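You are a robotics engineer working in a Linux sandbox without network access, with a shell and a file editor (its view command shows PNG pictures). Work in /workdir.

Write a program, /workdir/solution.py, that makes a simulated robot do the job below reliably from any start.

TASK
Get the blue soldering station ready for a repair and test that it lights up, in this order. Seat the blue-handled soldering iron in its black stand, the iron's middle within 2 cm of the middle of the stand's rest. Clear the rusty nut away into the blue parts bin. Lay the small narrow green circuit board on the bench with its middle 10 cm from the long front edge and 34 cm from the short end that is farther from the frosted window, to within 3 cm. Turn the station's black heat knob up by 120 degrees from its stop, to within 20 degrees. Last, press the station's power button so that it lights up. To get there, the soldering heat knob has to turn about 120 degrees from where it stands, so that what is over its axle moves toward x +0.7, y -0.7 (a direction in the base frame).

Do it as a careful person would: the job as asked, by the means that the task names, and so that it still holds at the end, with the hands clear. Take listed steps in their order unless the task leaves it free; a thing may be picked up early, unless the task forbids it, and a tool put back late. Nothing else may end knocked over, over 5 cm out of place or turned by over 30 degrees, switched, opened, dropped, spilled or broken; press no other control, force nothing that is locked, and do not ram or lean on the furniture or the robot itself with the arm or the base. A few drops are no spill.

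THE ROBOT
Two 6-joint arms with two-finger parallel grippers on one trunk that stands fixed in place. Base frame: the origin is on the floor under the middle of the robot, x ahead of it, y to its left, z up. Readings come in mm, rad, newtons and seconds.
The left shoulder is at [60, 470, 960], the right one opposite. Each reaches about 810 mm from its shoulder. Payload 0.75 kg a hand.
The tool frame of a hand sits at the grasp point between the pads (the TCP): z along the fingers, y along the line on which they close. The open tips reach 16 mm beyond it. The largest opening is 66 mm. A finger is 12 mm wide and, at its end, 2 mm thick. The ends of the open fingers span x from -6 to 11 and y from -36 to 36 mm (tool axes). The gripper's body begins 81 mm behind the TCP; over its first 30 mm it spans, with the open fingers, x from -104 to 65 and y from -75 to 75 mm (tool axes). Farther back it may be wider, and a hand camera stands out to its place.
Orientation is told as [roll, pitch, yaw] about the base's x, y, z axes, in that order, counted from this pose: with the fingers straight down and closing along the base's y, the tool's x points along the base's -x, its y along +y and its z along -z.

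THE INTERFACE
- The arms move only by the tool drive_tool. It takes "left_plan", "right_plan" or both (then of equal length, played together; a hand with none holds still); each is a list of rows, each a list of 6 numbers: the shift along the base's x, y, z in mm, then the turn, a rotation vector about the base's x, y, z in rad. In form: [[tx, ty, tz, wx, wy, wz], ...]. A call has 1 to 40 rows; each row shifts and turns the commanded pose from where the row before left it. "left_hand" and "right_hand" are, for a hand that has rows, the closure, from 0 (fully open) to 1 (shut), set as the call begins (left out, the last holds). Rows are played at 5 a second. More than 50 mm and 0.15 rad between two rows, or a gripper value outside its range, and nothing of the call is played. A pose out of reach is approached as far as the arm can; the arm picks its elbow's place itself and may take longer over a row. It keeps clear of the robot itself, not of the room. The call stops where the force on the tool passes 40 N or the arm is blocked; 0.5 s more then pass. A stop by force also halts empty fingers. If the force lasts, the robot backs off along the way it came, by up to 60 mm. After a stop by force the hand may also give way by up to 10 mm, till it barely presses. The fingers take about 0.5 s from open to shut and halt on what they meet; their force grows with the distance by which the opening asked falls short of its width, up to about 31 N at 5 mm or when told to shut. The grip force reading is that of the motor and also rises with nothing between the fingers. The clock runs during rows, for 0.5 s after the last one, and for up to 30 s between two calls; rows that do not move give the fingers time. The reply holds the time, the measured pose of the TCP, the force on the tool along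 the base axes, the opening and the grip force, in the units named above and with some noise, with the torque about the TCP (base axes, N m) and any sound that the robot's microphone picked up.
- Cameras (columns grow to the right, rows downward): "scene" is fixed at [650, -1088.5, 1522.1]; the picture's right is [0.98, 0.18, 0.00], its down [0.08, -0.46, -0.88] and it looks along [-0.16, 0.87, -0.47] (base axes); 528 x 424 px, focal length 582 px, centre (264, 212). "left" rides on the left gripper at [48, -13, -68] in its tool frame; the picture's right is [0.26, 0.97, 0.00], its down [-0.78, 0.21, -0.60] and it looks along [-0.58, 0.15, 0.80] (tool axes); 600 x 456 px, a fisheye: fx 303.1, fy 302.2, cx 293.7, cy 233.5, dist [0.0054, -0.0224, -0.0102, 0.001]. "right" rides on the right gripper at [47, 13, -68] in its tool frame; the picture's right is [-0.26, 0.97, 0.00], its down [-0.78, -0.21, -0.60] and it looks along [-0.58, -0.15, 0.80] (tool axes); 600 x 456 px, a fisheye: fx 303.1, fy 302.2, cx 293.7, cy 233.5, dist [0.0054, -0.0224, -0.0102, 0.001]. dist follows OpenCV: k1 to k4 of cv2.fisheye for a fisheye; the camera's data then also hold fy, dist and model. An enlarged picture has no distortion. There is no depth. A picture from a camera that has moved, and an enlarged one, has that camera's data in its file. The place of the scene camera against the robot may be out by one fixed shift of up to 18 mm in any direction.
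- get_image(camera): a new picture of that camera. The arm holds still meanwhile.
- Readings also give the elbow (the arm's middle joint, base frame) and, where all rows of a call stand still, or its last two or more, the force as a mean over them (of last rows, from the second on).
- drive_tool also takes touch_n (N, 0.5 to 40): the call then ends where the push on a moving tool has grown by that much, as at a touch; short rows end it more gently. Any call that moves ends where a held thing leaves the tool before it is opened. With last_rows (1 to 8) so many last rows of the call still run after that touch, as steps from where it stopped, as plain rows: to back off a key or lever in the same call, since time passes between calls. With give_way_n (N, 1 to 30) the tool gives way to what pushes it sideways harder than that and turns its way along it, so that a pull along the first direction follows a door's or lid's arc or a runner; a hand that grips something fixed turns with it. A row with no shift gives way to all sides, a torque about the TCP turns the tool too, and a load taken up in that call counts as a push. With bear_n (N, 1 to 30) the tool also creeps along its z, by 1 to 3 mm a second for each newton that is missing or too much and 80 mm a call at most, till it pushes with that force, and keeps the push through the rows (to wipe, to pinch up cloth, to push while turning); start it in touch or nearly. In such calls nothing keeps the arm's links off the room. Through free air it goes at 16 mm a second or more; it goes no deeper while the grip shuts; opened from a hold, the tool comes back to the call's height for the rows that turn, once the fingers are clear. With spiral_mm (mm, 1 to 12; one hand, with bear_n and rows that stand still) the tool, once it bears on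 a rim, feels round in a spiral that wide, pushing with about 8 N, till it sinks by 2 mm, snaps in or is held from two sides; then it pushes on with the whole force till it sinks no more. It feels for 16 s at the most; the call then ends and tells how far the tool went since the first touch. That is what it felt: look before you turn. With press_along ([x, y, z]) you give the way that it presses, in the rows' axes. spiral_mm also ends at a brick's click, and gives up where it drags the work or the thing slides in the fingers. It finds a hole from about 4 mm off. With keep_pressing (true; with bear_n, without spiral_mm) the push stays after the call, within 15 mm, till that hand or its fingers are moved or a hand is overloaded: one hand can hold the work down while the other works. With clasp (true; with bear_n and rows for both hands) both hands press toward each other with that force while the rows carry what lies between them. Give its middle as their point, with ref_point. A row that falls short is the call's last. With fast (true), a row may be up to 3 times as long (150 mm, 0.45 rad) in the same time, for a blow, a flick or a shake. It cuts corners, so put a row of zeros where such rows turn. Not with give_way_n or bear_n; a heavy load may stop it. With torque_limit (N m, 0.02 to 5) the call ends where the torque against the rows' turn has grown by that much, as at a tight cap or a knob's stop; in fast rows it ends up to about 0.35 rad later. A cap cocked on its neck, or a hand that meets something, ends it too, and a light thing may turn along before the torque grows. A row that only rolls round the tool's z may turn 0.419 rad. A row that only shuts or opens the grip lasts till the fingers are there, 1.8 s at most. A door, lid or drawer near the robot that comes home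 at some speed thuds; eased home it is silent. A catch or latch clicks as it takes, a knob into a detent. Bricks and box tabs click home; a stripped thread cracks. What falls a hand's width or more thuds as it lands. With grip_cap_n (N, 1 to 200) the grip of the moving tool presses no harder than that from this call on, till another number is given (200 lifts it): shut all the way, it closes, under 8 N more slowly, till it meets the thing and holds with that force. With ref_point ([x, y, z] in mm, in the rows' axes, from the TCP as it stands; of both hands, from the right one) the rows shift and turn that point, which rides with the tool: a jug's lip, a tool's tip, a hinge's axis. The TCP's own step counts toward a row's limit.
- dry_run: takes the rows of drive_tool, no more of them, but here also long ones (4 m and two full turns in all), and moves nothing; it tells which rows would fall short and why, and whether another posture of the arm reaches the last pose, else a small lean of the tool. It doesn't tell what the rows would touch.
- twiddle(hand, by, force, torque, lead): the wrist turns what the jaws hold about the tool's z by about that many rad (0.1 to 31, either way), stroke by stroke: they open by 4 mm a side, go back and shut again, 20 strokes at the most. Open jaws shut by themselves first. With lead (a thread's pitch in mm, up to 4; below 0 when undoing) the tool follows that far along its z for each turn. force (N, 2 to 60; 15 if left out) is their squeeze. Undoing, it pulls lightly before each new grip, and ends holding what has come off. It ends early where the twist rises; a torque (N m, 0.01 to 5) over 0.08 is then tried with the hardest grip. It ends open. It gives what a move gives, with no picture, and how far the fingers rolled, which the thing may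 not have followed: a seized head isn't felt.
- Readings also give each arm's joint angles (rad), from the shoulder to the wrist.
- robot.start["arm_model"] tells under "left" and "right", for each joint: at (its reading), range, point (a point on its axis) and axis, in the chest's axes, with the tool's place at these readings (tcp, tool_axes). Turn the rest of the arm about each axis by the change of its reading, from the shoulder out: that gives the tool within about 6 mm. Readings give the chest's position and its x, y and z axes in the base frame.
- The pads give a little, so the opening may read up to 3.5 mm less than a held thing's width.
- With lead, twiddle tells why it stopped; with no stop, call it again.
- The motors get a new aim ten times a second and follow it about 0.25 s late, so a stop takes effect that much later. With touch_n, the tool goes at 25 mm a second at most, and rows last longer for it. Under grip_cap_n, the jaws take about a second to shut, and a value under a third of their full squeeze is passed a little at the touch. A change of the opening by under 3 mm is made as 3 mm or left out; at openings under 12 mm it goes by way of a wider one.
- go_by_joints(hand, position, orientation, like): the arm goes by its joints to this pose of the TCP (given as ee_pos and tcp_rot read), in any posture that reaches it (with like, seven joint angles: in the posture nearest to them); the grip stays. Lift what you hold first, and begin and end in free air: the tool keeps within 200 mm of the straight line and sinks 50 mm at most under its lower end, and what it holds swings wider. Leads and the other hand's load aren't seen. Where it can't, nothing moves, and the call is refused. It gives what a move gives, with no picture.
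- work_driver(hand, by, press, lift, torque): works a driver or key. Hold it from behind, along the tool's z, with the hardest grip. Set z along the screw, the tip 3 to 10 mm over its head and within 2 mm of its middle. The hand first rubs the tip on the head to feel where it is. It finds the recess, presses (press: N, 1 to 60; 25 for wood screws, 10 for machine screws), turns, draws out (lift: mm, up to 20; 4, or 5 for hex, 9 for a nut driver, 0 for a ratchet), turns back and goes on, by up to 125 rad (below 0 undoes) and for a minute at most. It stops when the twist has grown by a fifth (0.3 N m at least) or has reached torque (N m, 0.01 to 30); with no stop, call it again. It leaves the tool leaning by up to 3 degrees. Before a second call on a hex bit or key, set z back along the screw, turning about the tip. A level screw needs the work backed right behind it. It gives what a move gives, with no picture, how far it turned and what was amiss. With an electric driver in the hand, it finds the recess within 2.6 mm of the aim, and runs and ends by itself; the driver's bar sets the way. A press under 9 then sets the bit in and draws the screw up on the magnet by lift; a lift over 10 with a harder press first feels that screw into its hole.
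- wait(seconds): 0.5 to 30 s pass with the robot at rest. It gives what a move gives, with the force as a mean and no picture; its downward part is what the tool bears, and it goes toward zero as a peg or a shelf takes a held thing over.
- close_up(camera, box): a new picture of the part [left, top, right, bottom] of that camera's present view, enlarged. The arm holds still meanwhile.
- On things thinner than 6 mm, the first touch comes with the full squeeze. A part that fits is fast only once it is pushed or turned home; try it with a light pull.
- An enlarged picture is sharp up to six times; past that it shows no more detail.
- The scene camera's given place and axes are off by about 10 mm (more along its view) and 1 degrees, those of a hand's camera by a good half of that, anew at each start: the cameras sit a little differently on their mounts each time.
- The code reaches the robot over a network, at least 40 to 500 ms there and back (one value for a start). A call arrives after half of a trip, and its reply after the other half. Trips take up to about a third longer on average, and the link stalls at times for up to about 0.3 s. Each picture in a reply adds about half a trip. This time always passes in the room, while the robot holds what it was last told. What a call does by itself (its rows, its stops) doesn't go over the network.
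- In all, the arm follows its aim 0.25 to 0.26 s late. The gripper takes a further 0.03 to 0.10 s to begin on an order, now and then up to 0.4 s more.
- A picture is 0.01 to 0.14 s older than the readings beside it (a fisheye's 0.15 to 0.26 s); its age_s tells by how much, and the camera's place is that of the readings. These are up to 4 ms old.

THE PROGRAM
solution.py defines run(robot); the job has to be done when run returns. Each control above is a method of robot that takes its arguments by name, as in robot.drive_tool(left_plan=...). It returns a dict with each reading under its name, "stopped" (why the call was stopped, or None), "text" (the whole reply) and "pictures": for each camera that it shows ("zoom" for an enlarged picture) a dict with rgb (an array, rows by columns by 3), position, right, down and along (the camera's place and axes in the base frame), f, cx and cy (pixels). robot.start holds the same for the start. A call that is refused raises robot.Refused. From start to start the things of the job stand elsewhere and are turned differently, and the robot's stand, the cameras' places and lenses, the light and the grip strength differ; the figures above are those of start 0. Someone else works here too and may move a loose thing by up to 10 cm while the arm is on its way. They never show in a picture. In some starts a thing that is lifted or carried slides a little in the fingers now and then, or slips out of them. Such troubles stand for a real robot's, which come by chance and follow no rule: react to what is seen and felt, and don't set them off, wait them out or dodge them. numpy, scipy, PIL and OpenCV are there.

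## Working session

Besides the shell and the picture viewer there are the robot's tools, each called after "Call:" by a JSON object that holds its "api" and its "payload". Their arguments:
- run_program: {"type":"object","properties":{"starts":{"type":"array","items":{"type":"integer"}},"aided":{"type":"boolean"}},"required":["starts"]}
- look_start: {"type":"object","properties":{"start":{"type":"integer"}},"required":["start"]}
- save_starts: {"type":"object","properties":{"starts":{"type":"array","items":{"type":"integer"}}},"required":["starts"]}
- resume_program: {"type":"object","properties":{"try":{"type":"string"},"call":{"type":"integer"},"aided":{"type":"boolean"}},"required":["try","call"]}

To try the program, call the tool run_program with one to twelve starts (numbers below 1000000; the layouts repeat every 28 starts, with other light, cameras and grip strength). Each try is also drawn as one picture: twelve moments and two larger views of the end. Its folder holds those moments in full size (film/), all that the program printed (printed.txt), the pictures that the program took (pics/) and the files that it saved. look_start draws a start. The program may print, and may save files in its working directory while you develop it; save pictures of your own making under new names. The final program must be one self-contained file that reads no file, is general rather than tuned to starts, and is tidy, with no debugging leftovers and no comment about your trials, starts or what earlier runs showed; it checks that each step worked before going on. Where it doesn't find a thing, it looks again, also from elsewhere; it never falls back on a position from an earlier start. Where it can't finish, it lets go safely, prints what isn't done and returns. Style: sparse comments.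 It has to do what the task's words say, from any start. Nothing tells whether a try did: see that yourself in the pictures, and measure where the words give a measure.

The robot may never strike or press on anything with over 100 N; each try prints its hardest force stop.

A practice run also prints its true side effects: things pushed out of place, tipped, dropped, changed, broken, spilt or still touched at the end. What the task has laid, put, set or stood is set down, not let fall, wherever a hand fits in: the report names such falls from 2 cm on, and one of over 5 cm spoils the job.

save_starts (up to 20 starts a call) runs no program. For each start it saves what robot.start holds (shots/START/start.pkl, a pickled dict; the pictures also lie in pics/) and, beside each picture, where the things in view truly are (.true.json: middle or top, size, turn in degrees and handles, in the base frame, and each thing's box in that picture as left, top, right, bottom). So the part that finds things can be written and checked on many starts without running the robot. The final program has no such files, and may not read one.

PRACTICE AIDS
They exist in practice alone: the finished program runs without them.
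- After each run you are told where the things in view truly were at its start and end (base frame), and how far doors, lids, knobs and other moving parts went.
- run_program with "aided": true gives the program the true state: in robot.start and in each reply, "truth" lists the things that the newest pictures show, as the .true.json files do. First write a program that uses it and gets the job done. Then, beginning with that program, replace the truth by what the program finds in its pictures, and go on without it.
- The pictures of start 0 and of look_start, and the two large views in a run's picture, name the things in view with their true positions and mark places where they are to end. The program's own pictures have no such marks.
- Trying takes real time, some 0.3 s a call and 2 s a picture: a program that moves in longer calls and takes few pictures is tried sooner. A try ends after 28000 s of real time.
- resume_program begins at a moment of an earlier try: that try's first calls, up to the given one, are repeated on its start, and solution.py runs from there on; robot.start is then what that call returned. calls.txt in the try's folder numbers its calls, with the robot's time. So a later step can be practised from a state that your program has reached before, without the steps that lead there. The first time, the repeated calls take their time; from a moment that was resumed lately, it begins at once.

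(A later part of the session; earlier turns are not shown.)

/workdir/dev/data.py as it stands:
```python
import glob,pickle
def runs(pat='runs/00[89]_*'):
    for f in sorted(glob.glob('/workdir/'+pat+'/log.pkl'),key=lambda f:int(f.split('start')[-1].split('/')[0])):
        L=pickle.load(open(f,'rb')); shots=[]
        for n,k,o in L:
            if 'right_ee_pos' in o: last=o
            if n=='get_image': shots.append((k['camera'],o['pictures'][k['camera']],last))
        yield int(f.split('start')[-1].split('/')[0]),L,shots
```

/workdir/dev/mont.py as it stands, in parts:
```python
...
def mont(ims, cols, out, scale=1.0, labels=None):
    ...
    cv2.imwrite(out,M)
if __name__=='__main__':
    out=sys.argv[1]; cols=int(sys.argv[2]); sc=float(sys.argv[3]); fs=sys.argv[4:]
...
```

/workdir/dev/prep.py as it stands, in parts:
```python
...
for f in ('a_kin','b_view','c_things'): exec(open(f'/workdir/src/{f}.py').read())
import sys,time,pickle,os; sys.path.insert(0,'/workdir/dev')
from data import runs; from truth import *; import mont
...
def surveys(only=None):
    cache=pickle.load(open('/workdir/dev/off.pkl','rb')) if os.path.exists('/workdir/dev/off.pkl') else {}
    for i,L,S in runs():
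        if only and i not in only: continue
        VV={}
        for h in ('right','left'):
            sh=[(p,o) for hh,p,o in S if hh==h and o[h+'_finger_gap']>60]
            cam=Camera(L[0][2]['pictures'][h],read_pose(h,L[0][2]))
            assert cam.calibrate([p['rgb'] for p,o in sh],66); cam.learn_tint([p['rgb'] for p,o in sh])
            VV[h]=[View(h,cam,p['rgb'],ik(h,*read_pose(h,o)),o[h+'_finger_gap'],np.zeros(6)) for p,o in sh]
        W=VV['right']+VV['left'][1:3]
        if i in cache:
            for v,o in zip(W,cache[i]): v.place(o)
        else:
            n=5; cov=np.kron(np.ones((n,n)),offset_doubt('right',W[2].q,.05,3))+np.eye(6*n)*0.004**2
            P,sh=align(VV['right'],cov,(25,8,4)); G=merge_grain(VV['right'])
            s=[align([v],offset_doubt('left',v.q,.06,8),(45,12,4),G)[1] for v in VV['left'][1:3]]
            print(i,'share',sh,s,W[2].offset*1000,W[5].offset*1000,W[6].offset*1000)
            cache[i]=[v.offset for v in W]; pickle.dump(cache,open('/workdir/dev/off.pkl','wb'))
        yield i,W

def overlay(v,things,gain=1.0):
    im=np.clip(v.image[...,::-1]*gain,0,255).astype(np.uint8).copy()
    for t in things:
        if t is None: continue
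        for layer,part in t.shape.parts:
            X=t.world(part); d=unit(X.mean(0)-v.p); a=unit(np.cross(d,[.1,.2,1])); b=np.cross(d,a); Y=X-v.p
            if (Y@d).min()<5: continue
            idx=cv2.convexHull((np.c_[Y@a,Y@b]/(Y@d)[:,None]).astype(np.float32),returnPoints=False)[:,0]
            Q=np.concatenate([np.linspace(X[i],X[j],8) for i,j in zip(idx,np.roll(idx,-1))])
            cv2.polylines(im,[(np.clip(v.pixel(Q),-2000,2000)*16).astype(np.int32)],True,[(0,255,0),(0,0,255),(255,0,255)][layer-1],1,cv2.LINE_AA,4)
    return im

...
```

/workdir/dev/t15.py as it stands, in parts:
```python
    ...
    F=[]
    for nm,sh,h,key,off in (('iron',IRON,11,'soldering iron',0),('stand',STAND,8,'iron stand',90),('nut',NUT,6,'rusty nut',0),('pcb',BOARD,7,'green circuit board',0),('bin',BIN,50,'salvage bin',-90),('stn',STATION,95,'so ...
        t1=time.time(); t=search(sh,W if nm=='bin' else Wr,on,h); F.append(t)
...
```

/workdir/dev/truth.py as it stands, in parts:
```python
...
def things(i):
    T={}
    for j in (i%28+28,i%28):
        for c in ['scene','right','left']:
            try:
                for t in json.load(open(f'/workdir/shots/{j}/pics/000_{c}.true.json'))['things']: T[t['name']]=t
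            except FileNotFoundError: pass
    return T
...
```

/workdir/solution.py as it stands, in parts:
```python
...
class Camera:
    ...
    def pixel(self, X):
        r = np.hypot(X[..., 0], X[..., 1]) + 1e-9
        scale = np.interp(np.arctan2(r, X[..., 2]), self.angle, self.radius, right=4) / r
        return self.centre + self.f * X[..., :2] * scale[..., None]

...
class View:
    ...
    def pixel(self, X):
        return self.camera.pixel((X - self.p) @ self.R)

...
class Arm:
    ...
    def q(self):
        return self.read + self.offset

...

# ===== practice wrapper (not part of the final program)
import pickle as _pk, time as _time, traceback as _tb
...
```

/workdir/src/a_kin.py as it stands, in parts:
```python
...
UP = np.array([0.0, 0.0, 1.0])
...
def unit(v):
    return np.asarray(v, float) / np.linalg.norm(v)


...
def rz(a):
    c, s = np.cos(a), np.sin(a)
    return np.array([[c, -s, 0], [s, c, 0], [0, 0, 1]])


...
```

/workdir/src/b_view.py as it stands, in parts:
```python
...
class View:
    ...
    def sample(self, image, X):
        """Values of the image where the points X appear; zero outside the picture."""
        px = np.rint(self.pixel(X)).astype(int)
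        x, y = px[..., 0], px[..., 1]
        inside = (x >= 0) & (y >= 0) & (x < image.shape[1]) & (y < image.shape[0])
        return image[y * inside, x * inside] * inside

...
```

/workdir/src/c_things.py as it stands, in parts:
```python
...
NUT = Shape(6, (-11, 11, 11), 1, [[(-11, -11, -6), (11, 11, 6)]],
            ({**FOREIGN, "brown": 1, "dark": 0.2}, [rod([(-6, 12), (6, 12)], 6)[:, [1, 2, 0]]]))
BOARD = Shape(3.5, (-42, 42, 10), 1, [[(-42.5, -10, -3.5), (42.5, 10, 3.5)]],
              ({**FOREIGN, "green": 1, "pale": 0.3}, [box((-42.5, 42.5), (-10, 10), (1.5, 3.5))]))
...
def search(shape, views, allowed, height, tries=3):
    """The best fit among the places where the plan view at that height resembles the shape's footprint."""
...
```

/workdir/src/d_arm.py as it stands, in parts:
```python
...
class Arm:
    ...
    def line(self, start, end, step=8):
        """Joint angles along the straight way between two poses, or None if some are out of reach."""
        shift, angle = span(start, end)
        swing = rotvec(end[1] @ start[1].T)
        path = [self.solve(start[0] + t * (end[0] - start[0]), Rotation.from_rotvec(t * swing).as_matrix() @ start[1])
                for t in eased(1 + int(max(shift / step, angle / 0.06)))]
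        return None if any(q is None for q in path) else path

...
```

View /workdir/runs/010_start0/film.png

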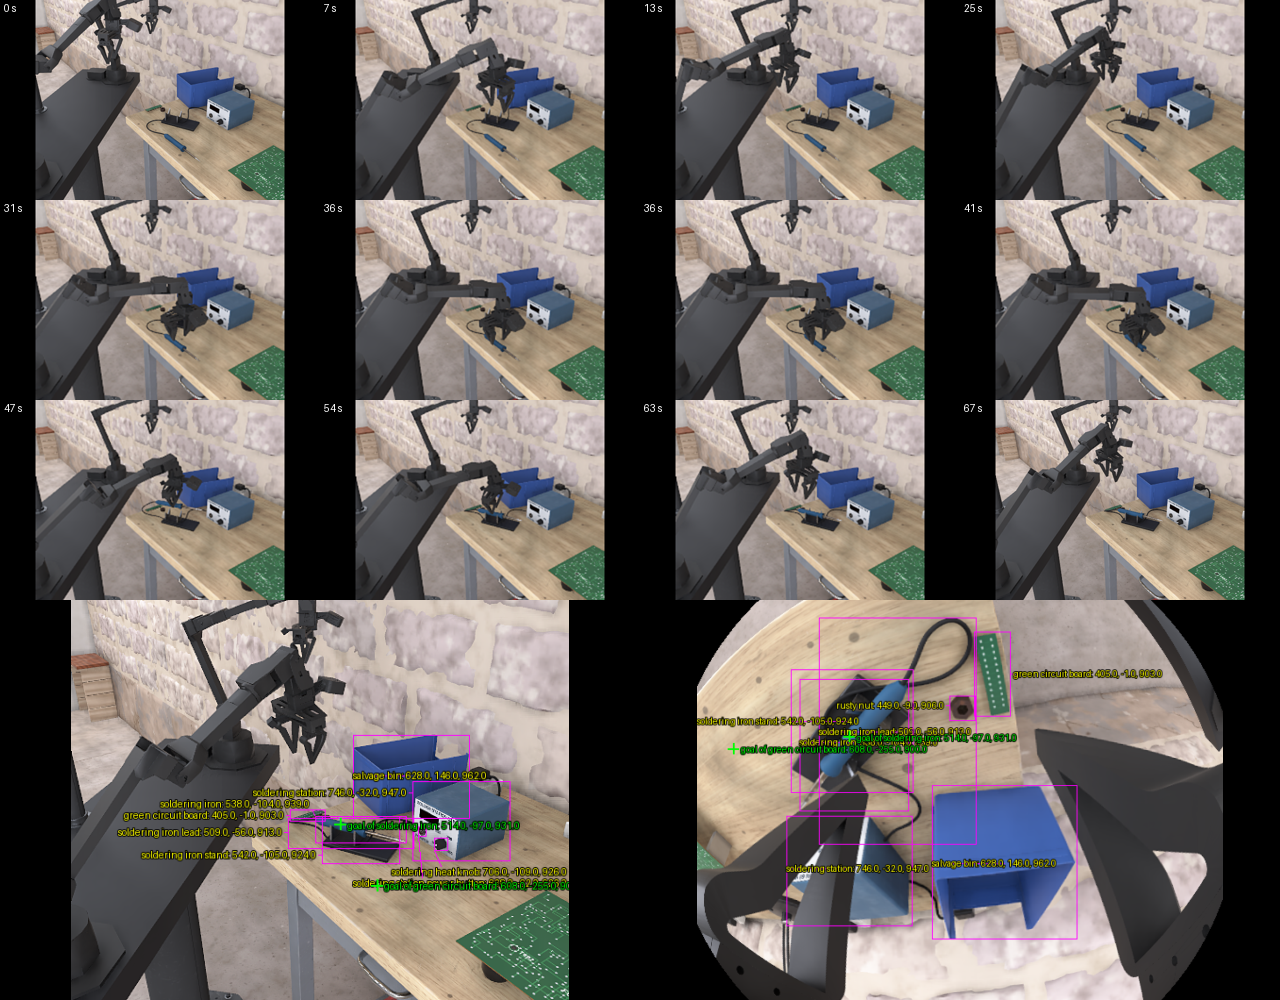

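```bash
cd /workdir; cat > dev/replay.py <<'EOF'
"""Offline replay of a run with the sources given (default: the run's own solution.py). Keeps a snapshot per picture."""
import sys,glob,pickle,re,os,copy,time; sys.path.insert(0,'/workdir/dev')
import numpy as np, cv2, mont
class End(Exception): pass
def load(run):
    d=glob.glob(f'/workdir/runs/{run}')[0]; L=pickle.load(open(d+'/log.pkl','rb'))
    files=sorted(f for f in glob.glob(d+'/pics/*.png') if not os.path.basename(f).startswith('000'))
    for k,p in L[0][2]['pictures'].items(): p['rgb']=cv2.imread(f'{d}/pics/000_{k}.png')[...,::-1].copy()
    it=iter(files)
    for n,k,o in L[1:]:
        for c,p in o.get('pictures',{}).items(): p['rgb']=cv2.imread(next(it))[...,::-1].copy()
    return d,L
class Fake:
    class Refused(Exception): pass
    def __init__(s,L,stop=None): s.L=L; s.i=0; s.start=L[0][2]; s.stop=stop or len(L); s.before=lambda i:None
    def __getattr__(s,name):
        def call(**k):
            s.before(s.i); s.i+=1
            if s.i>=s.stop or s.L[s.i][0]!=name: raise End(s.i)
            if 'refused' in s.L[s.i][2]: raise s.Refused(s.L[s.i][2]['refused'])
            return s.L[s.i][2]
        return call
def replay(run,stop=None,src=None):
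    d,L=load(run); code=open(d+'/solution.py').read().split('# ===== practice')[0] if src is None else ''.join(open(f).read() for f in sorted(glob.glob('/workdir/src/*.py')))
    N={}; exec(code,N); exec('def overlay'+open('/workdir/dev/prep.py').read().split('def overlay')[1],N)
    R=Fake(L,stop); jobs=[]; snaps={}; init=N['Job'].__init__
    def i2(s,r): init(s,r); jobs.append(s)
    N['Job'].__init__=i2
    vinit=N['View'].__init__; views={}
    def v2(s,*a,**k):
        vinit(s,*a,**k)
        for i in range(R.i,0,-1):
            if any(p['rgb'] is s.image for p in L[i][2].get('pictures',{}).values()): views[i]=s; break
    N['View'].__init__=v2
    def before(i):
        j=jobs[0]; th=dict(j.things)
        for a in (j.left,j.right):
            if a.load is not None: p,Rr=a.pose; th[a.load.shape]=N['Thing'](a.load.shape,p+Rr@a.load.p,Rr@a.load.R)
        snaps[i]=(th,None if j.lead is None else np.array(j.lead.data),{a.side:(a.q.copy(),a.gap) for a in (j.left,j.right)})
    R.before=before
    try: N['run'](R)
    except End: pass
    except N['Trouble'] as e: print('Trouble',e)
    before(R.i)
    return N,jobs[0],views,snaps,L
if __name__=='__main__':
    # replay.py RUN [first last] : overlays
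    a=[int(x) for x in sys.argv[2:]] or [12,999]
    N,job,views,snaps,L=replay(sys.argv[1],stop=None if a[-1]>900 else max(a)+2)
    keys=[k for k in sorted(views) if (a[0]<=k<=a[1] if len(a)==2 else k in a)][:12]; ims=[]
    for k in keys:
        th,lead,_=snaps[max(k,min(i for i in snaps if len(snaps[i][0])>1))]; im=N['overlay'](views[k],list(th.values()))
        if lead is not None and os.environ.get('LEAD'):
            for p in views[k].pixel(lead[::3]): cv2.circle(im,tuple(map(int,p)),1,(0,255,255),-1)
        ims.append(im)
    mont.mont(ims,min(3,len(ims)) if len(ims)<10 else 4,'/workdir/dev/a.png',float(os.environ.get('SC',0.85 if len(ims)<7 else 0.7)),keys)
EOF
python3 dev/replay.py 010_start0
```

```text
(no output)
```

View /workdir/dev/a.png

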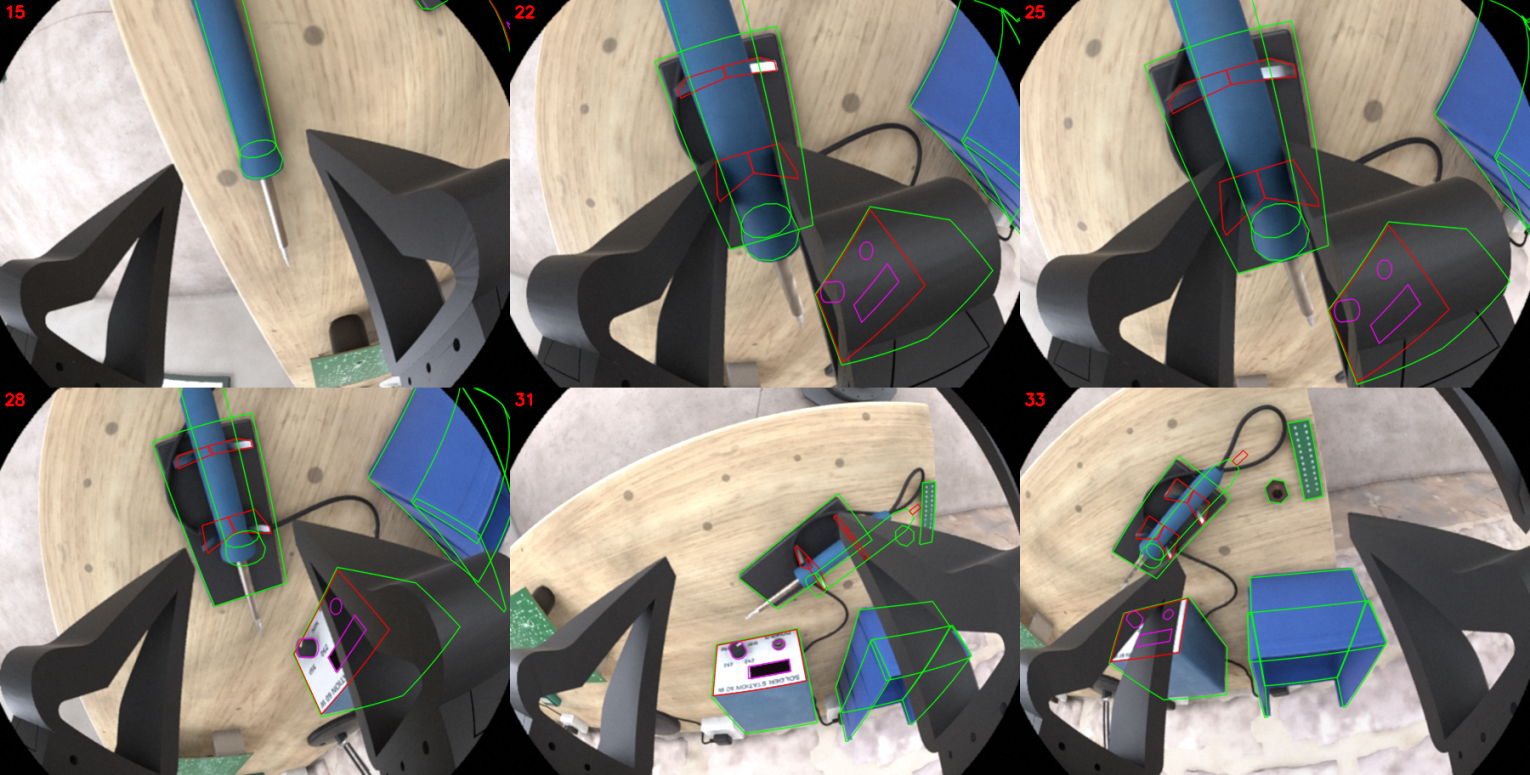

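```bash
cd /workdir; cat > dev/t18.py <<'EOF'
exec(open('dev/prep.py').read())
ims=[]
for i,W in surveys([4,13,15,16,17,19,22,26]):
    T=things(i); Wr=W[:5]; on=lambda X:True
    d=np.mean([search(sh,Wr,on,h).p-T[k]['centre'] for sh,h,k in ((NUT,6,'rusty nut'),(BOARD,7,'green circuit board'))],0); d[2]=0
    c=np.array(T['soldering iron']['centre'])+d; R=rz(np.radians(T['soldering iron']['yaw']))
    for v in (W[1],):
        xx,yy=np.meshgrid(np.arange(-130,120,0.33),np.arange(-20,20,0.33)); X=c+np.dstack([xx,yy,0*xx])@R.T
        im=cv2.remap(v.image[...,::-1].copy(),v.pixel(X).astype(np.float32),None,cv2.INTER_CUBIC)
        for s in range(-120,120,10): cv2.line(im,(int((s+130)/.33),0),(int((s+130)/.33),25 if s%50 else 120),(0,0,255),1)
        cv2.putText(im,'cam %d'%((v.p-c)@R[:,0]),(5,110),0,.5,(0,0,0)); ims.append(im)
mont.mont(ims,2,'dev/a.png',1)
EOF
python3 dev/t18.py
```

```text
(no output)
```

View /workdir/dev/a.png

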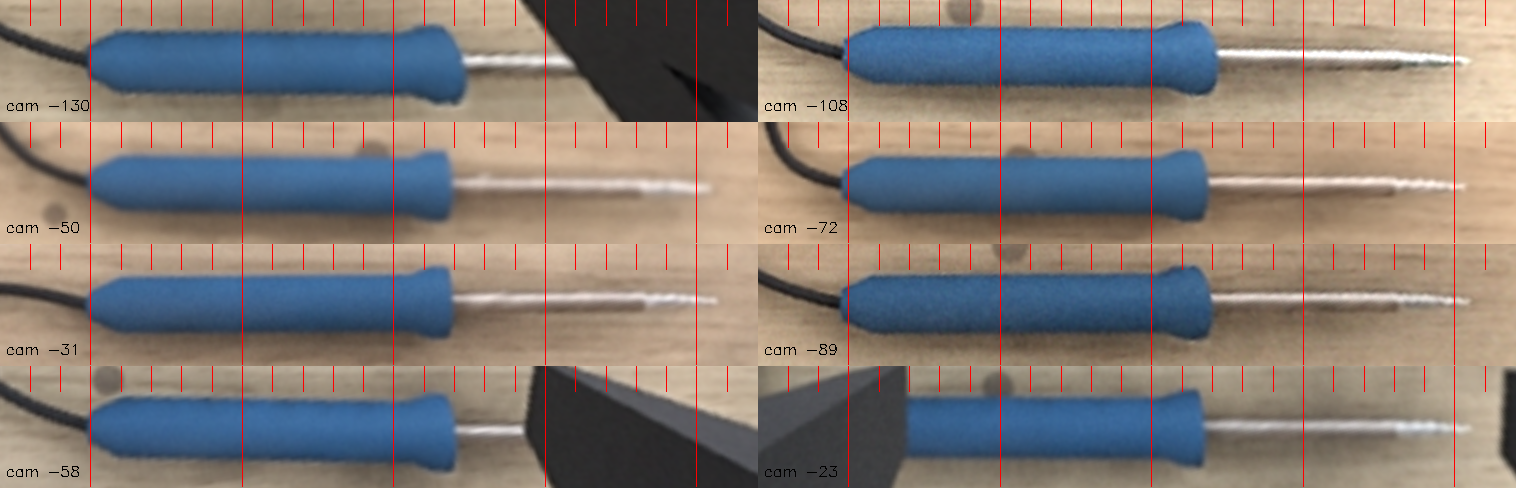

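```bash
cd /workdir; python3 - <<'EOF'
import cv2,glob,sys; sys.path.insert(0,'dev'); import mont
ims=[]
for r in ('010_start0','010_start4'):
    f=sorted(glob.glob(f'runs/{r}/film/*.png'))[-1]; im=cv2.imread(f); print(im.shape)
    ims.append(cv2.resize(im[190:320,210:400],None,fx=4,fy=4,interpolation=cv2.INTER_CUBIC))
    f=sorted(glob.glob(f'runs/{r}/pics/*right.png'))[-2]; im=cv2.imread(f); ims.append(cv2.resize(im[40:300,160:540],None,fx=2,fy=2,interpolation=cv2.INTER_CUBIC))
mont.mont(ims,2,'dev/a.png',1)
EOF
```

```text
(400, 640, 3)
(400, 640, 3)
```

View /workdir/dev/a.png

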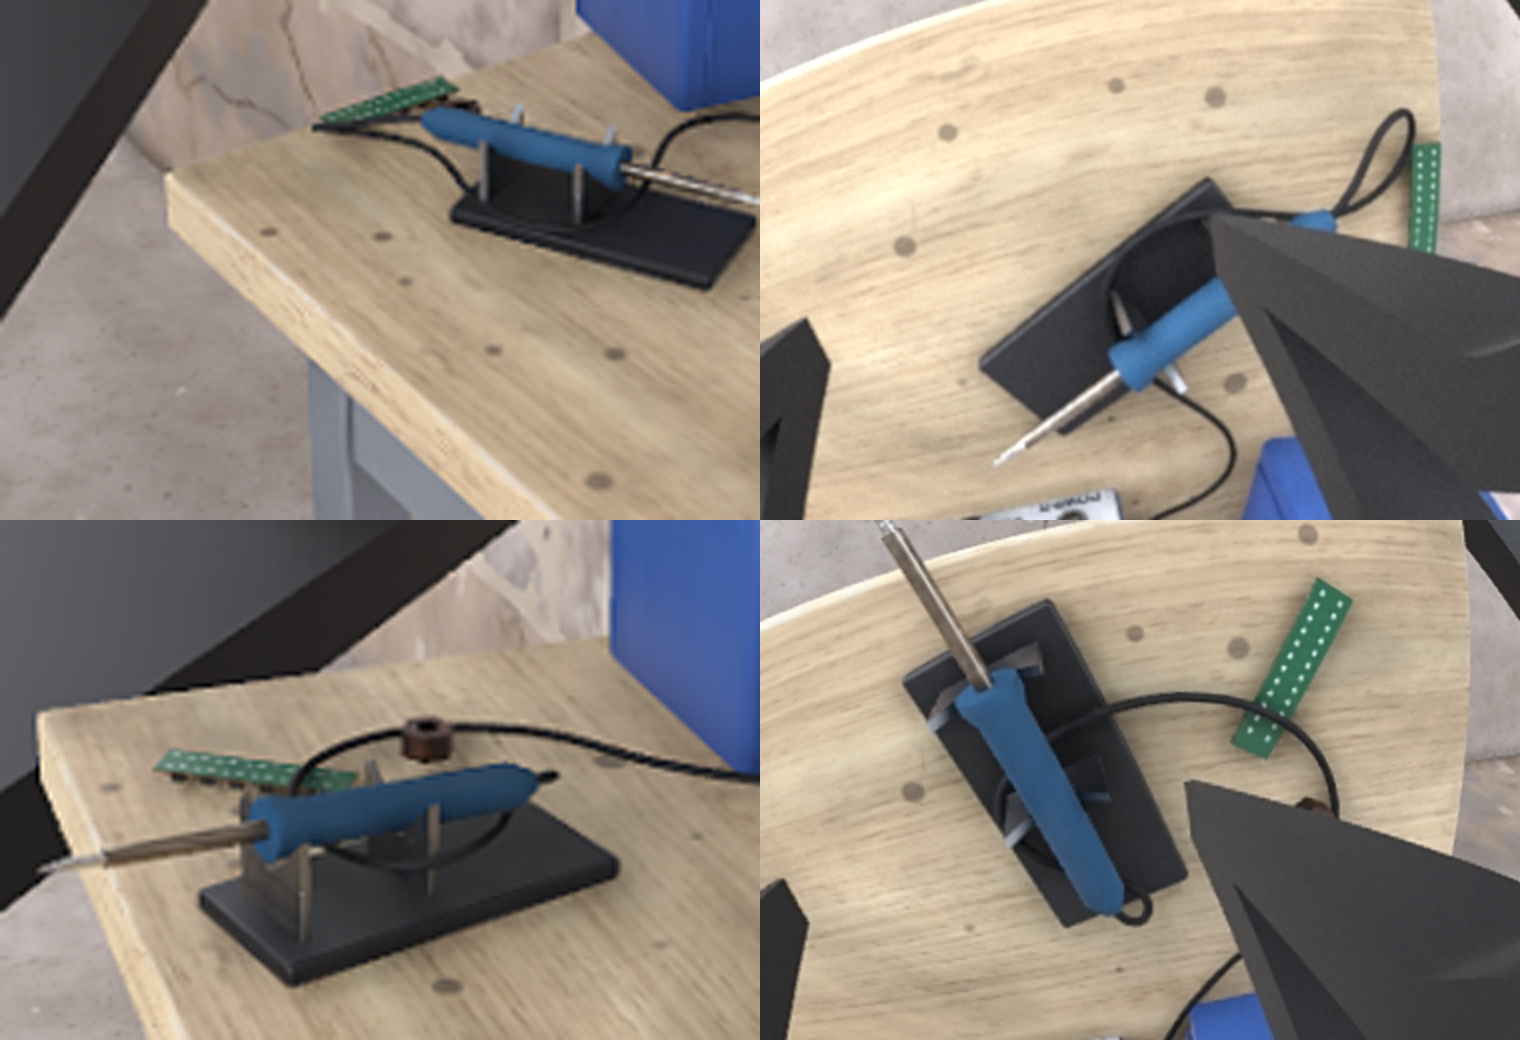

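```bash
cd /workdir; cat > dev/t19.py <<'EOF'
exec(open('dev/prep.py').read())
ims=[]
for i,W in surveys([2,6,10,16,26,15]):
    T=things(i); Wr=W[:5]; on=lambda X:True
    d=np.mean([search(sh,Wr,on,h).p-T[k]['centre'] for sh,h,k in ((NUT,6,'rusty nut'),(BOARD,7,'green circuit board'))],0); d[2]=0
    c=np.array(T['iron stand']['top'])+d; R=rz(np.radians(T['iron stand']['yaw']+90))
    def good(v,P,n):
        px=v.pixel(P); return abs(unit(v.p-P)@n)*v.sample(v.seen,P[None])[0]*v.sample(v.seen,P[None]+[0,0,20])[0]
    for x in (-28,28,None):
        if x is None: P=c; n=R[:,1]; a=R[:,0]
        else: P=c+R[:,0]*x; n=R[:,0]; a=R[:,1]
        v=max(W,key=lambda v:good(v,P,n))
        yy,zz=np.meshgrid(np.arange(-45,45,0.3),np.arange(35,-35,-0.3)); X=P+yy[...,None]*a+zz[...,None]*UP
        im=cv2.remap(v.image[...,::-1].copy(),v.pixel(X).astype(np.float32),None,cv2.INTER_CUBIC); im=(255*(im/255)**0.6).astype(np.uint8)
        for s in range(-40,45,10): cv2.line(im,(int((s+45)/.3),0),(int((s+45)/.3),15),(0,0,255),1)
        for s in range(-30,35,10): cv2.line(im,(0,int((35-s)/.3)),(15 if s else 300,int((35-s)/.3)),(0,0,255),1)
        cv2.putText(im,'%d x=%s %s'%(i,x,((v.p-P)@R).astype(int)),(5,225),0,.5,(0,255,255)); ims.append(im)
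mont.mont(ims,6,'dev/a.png',1)
EOF
python3 dev/t19.py
```

```text
(no output)
```

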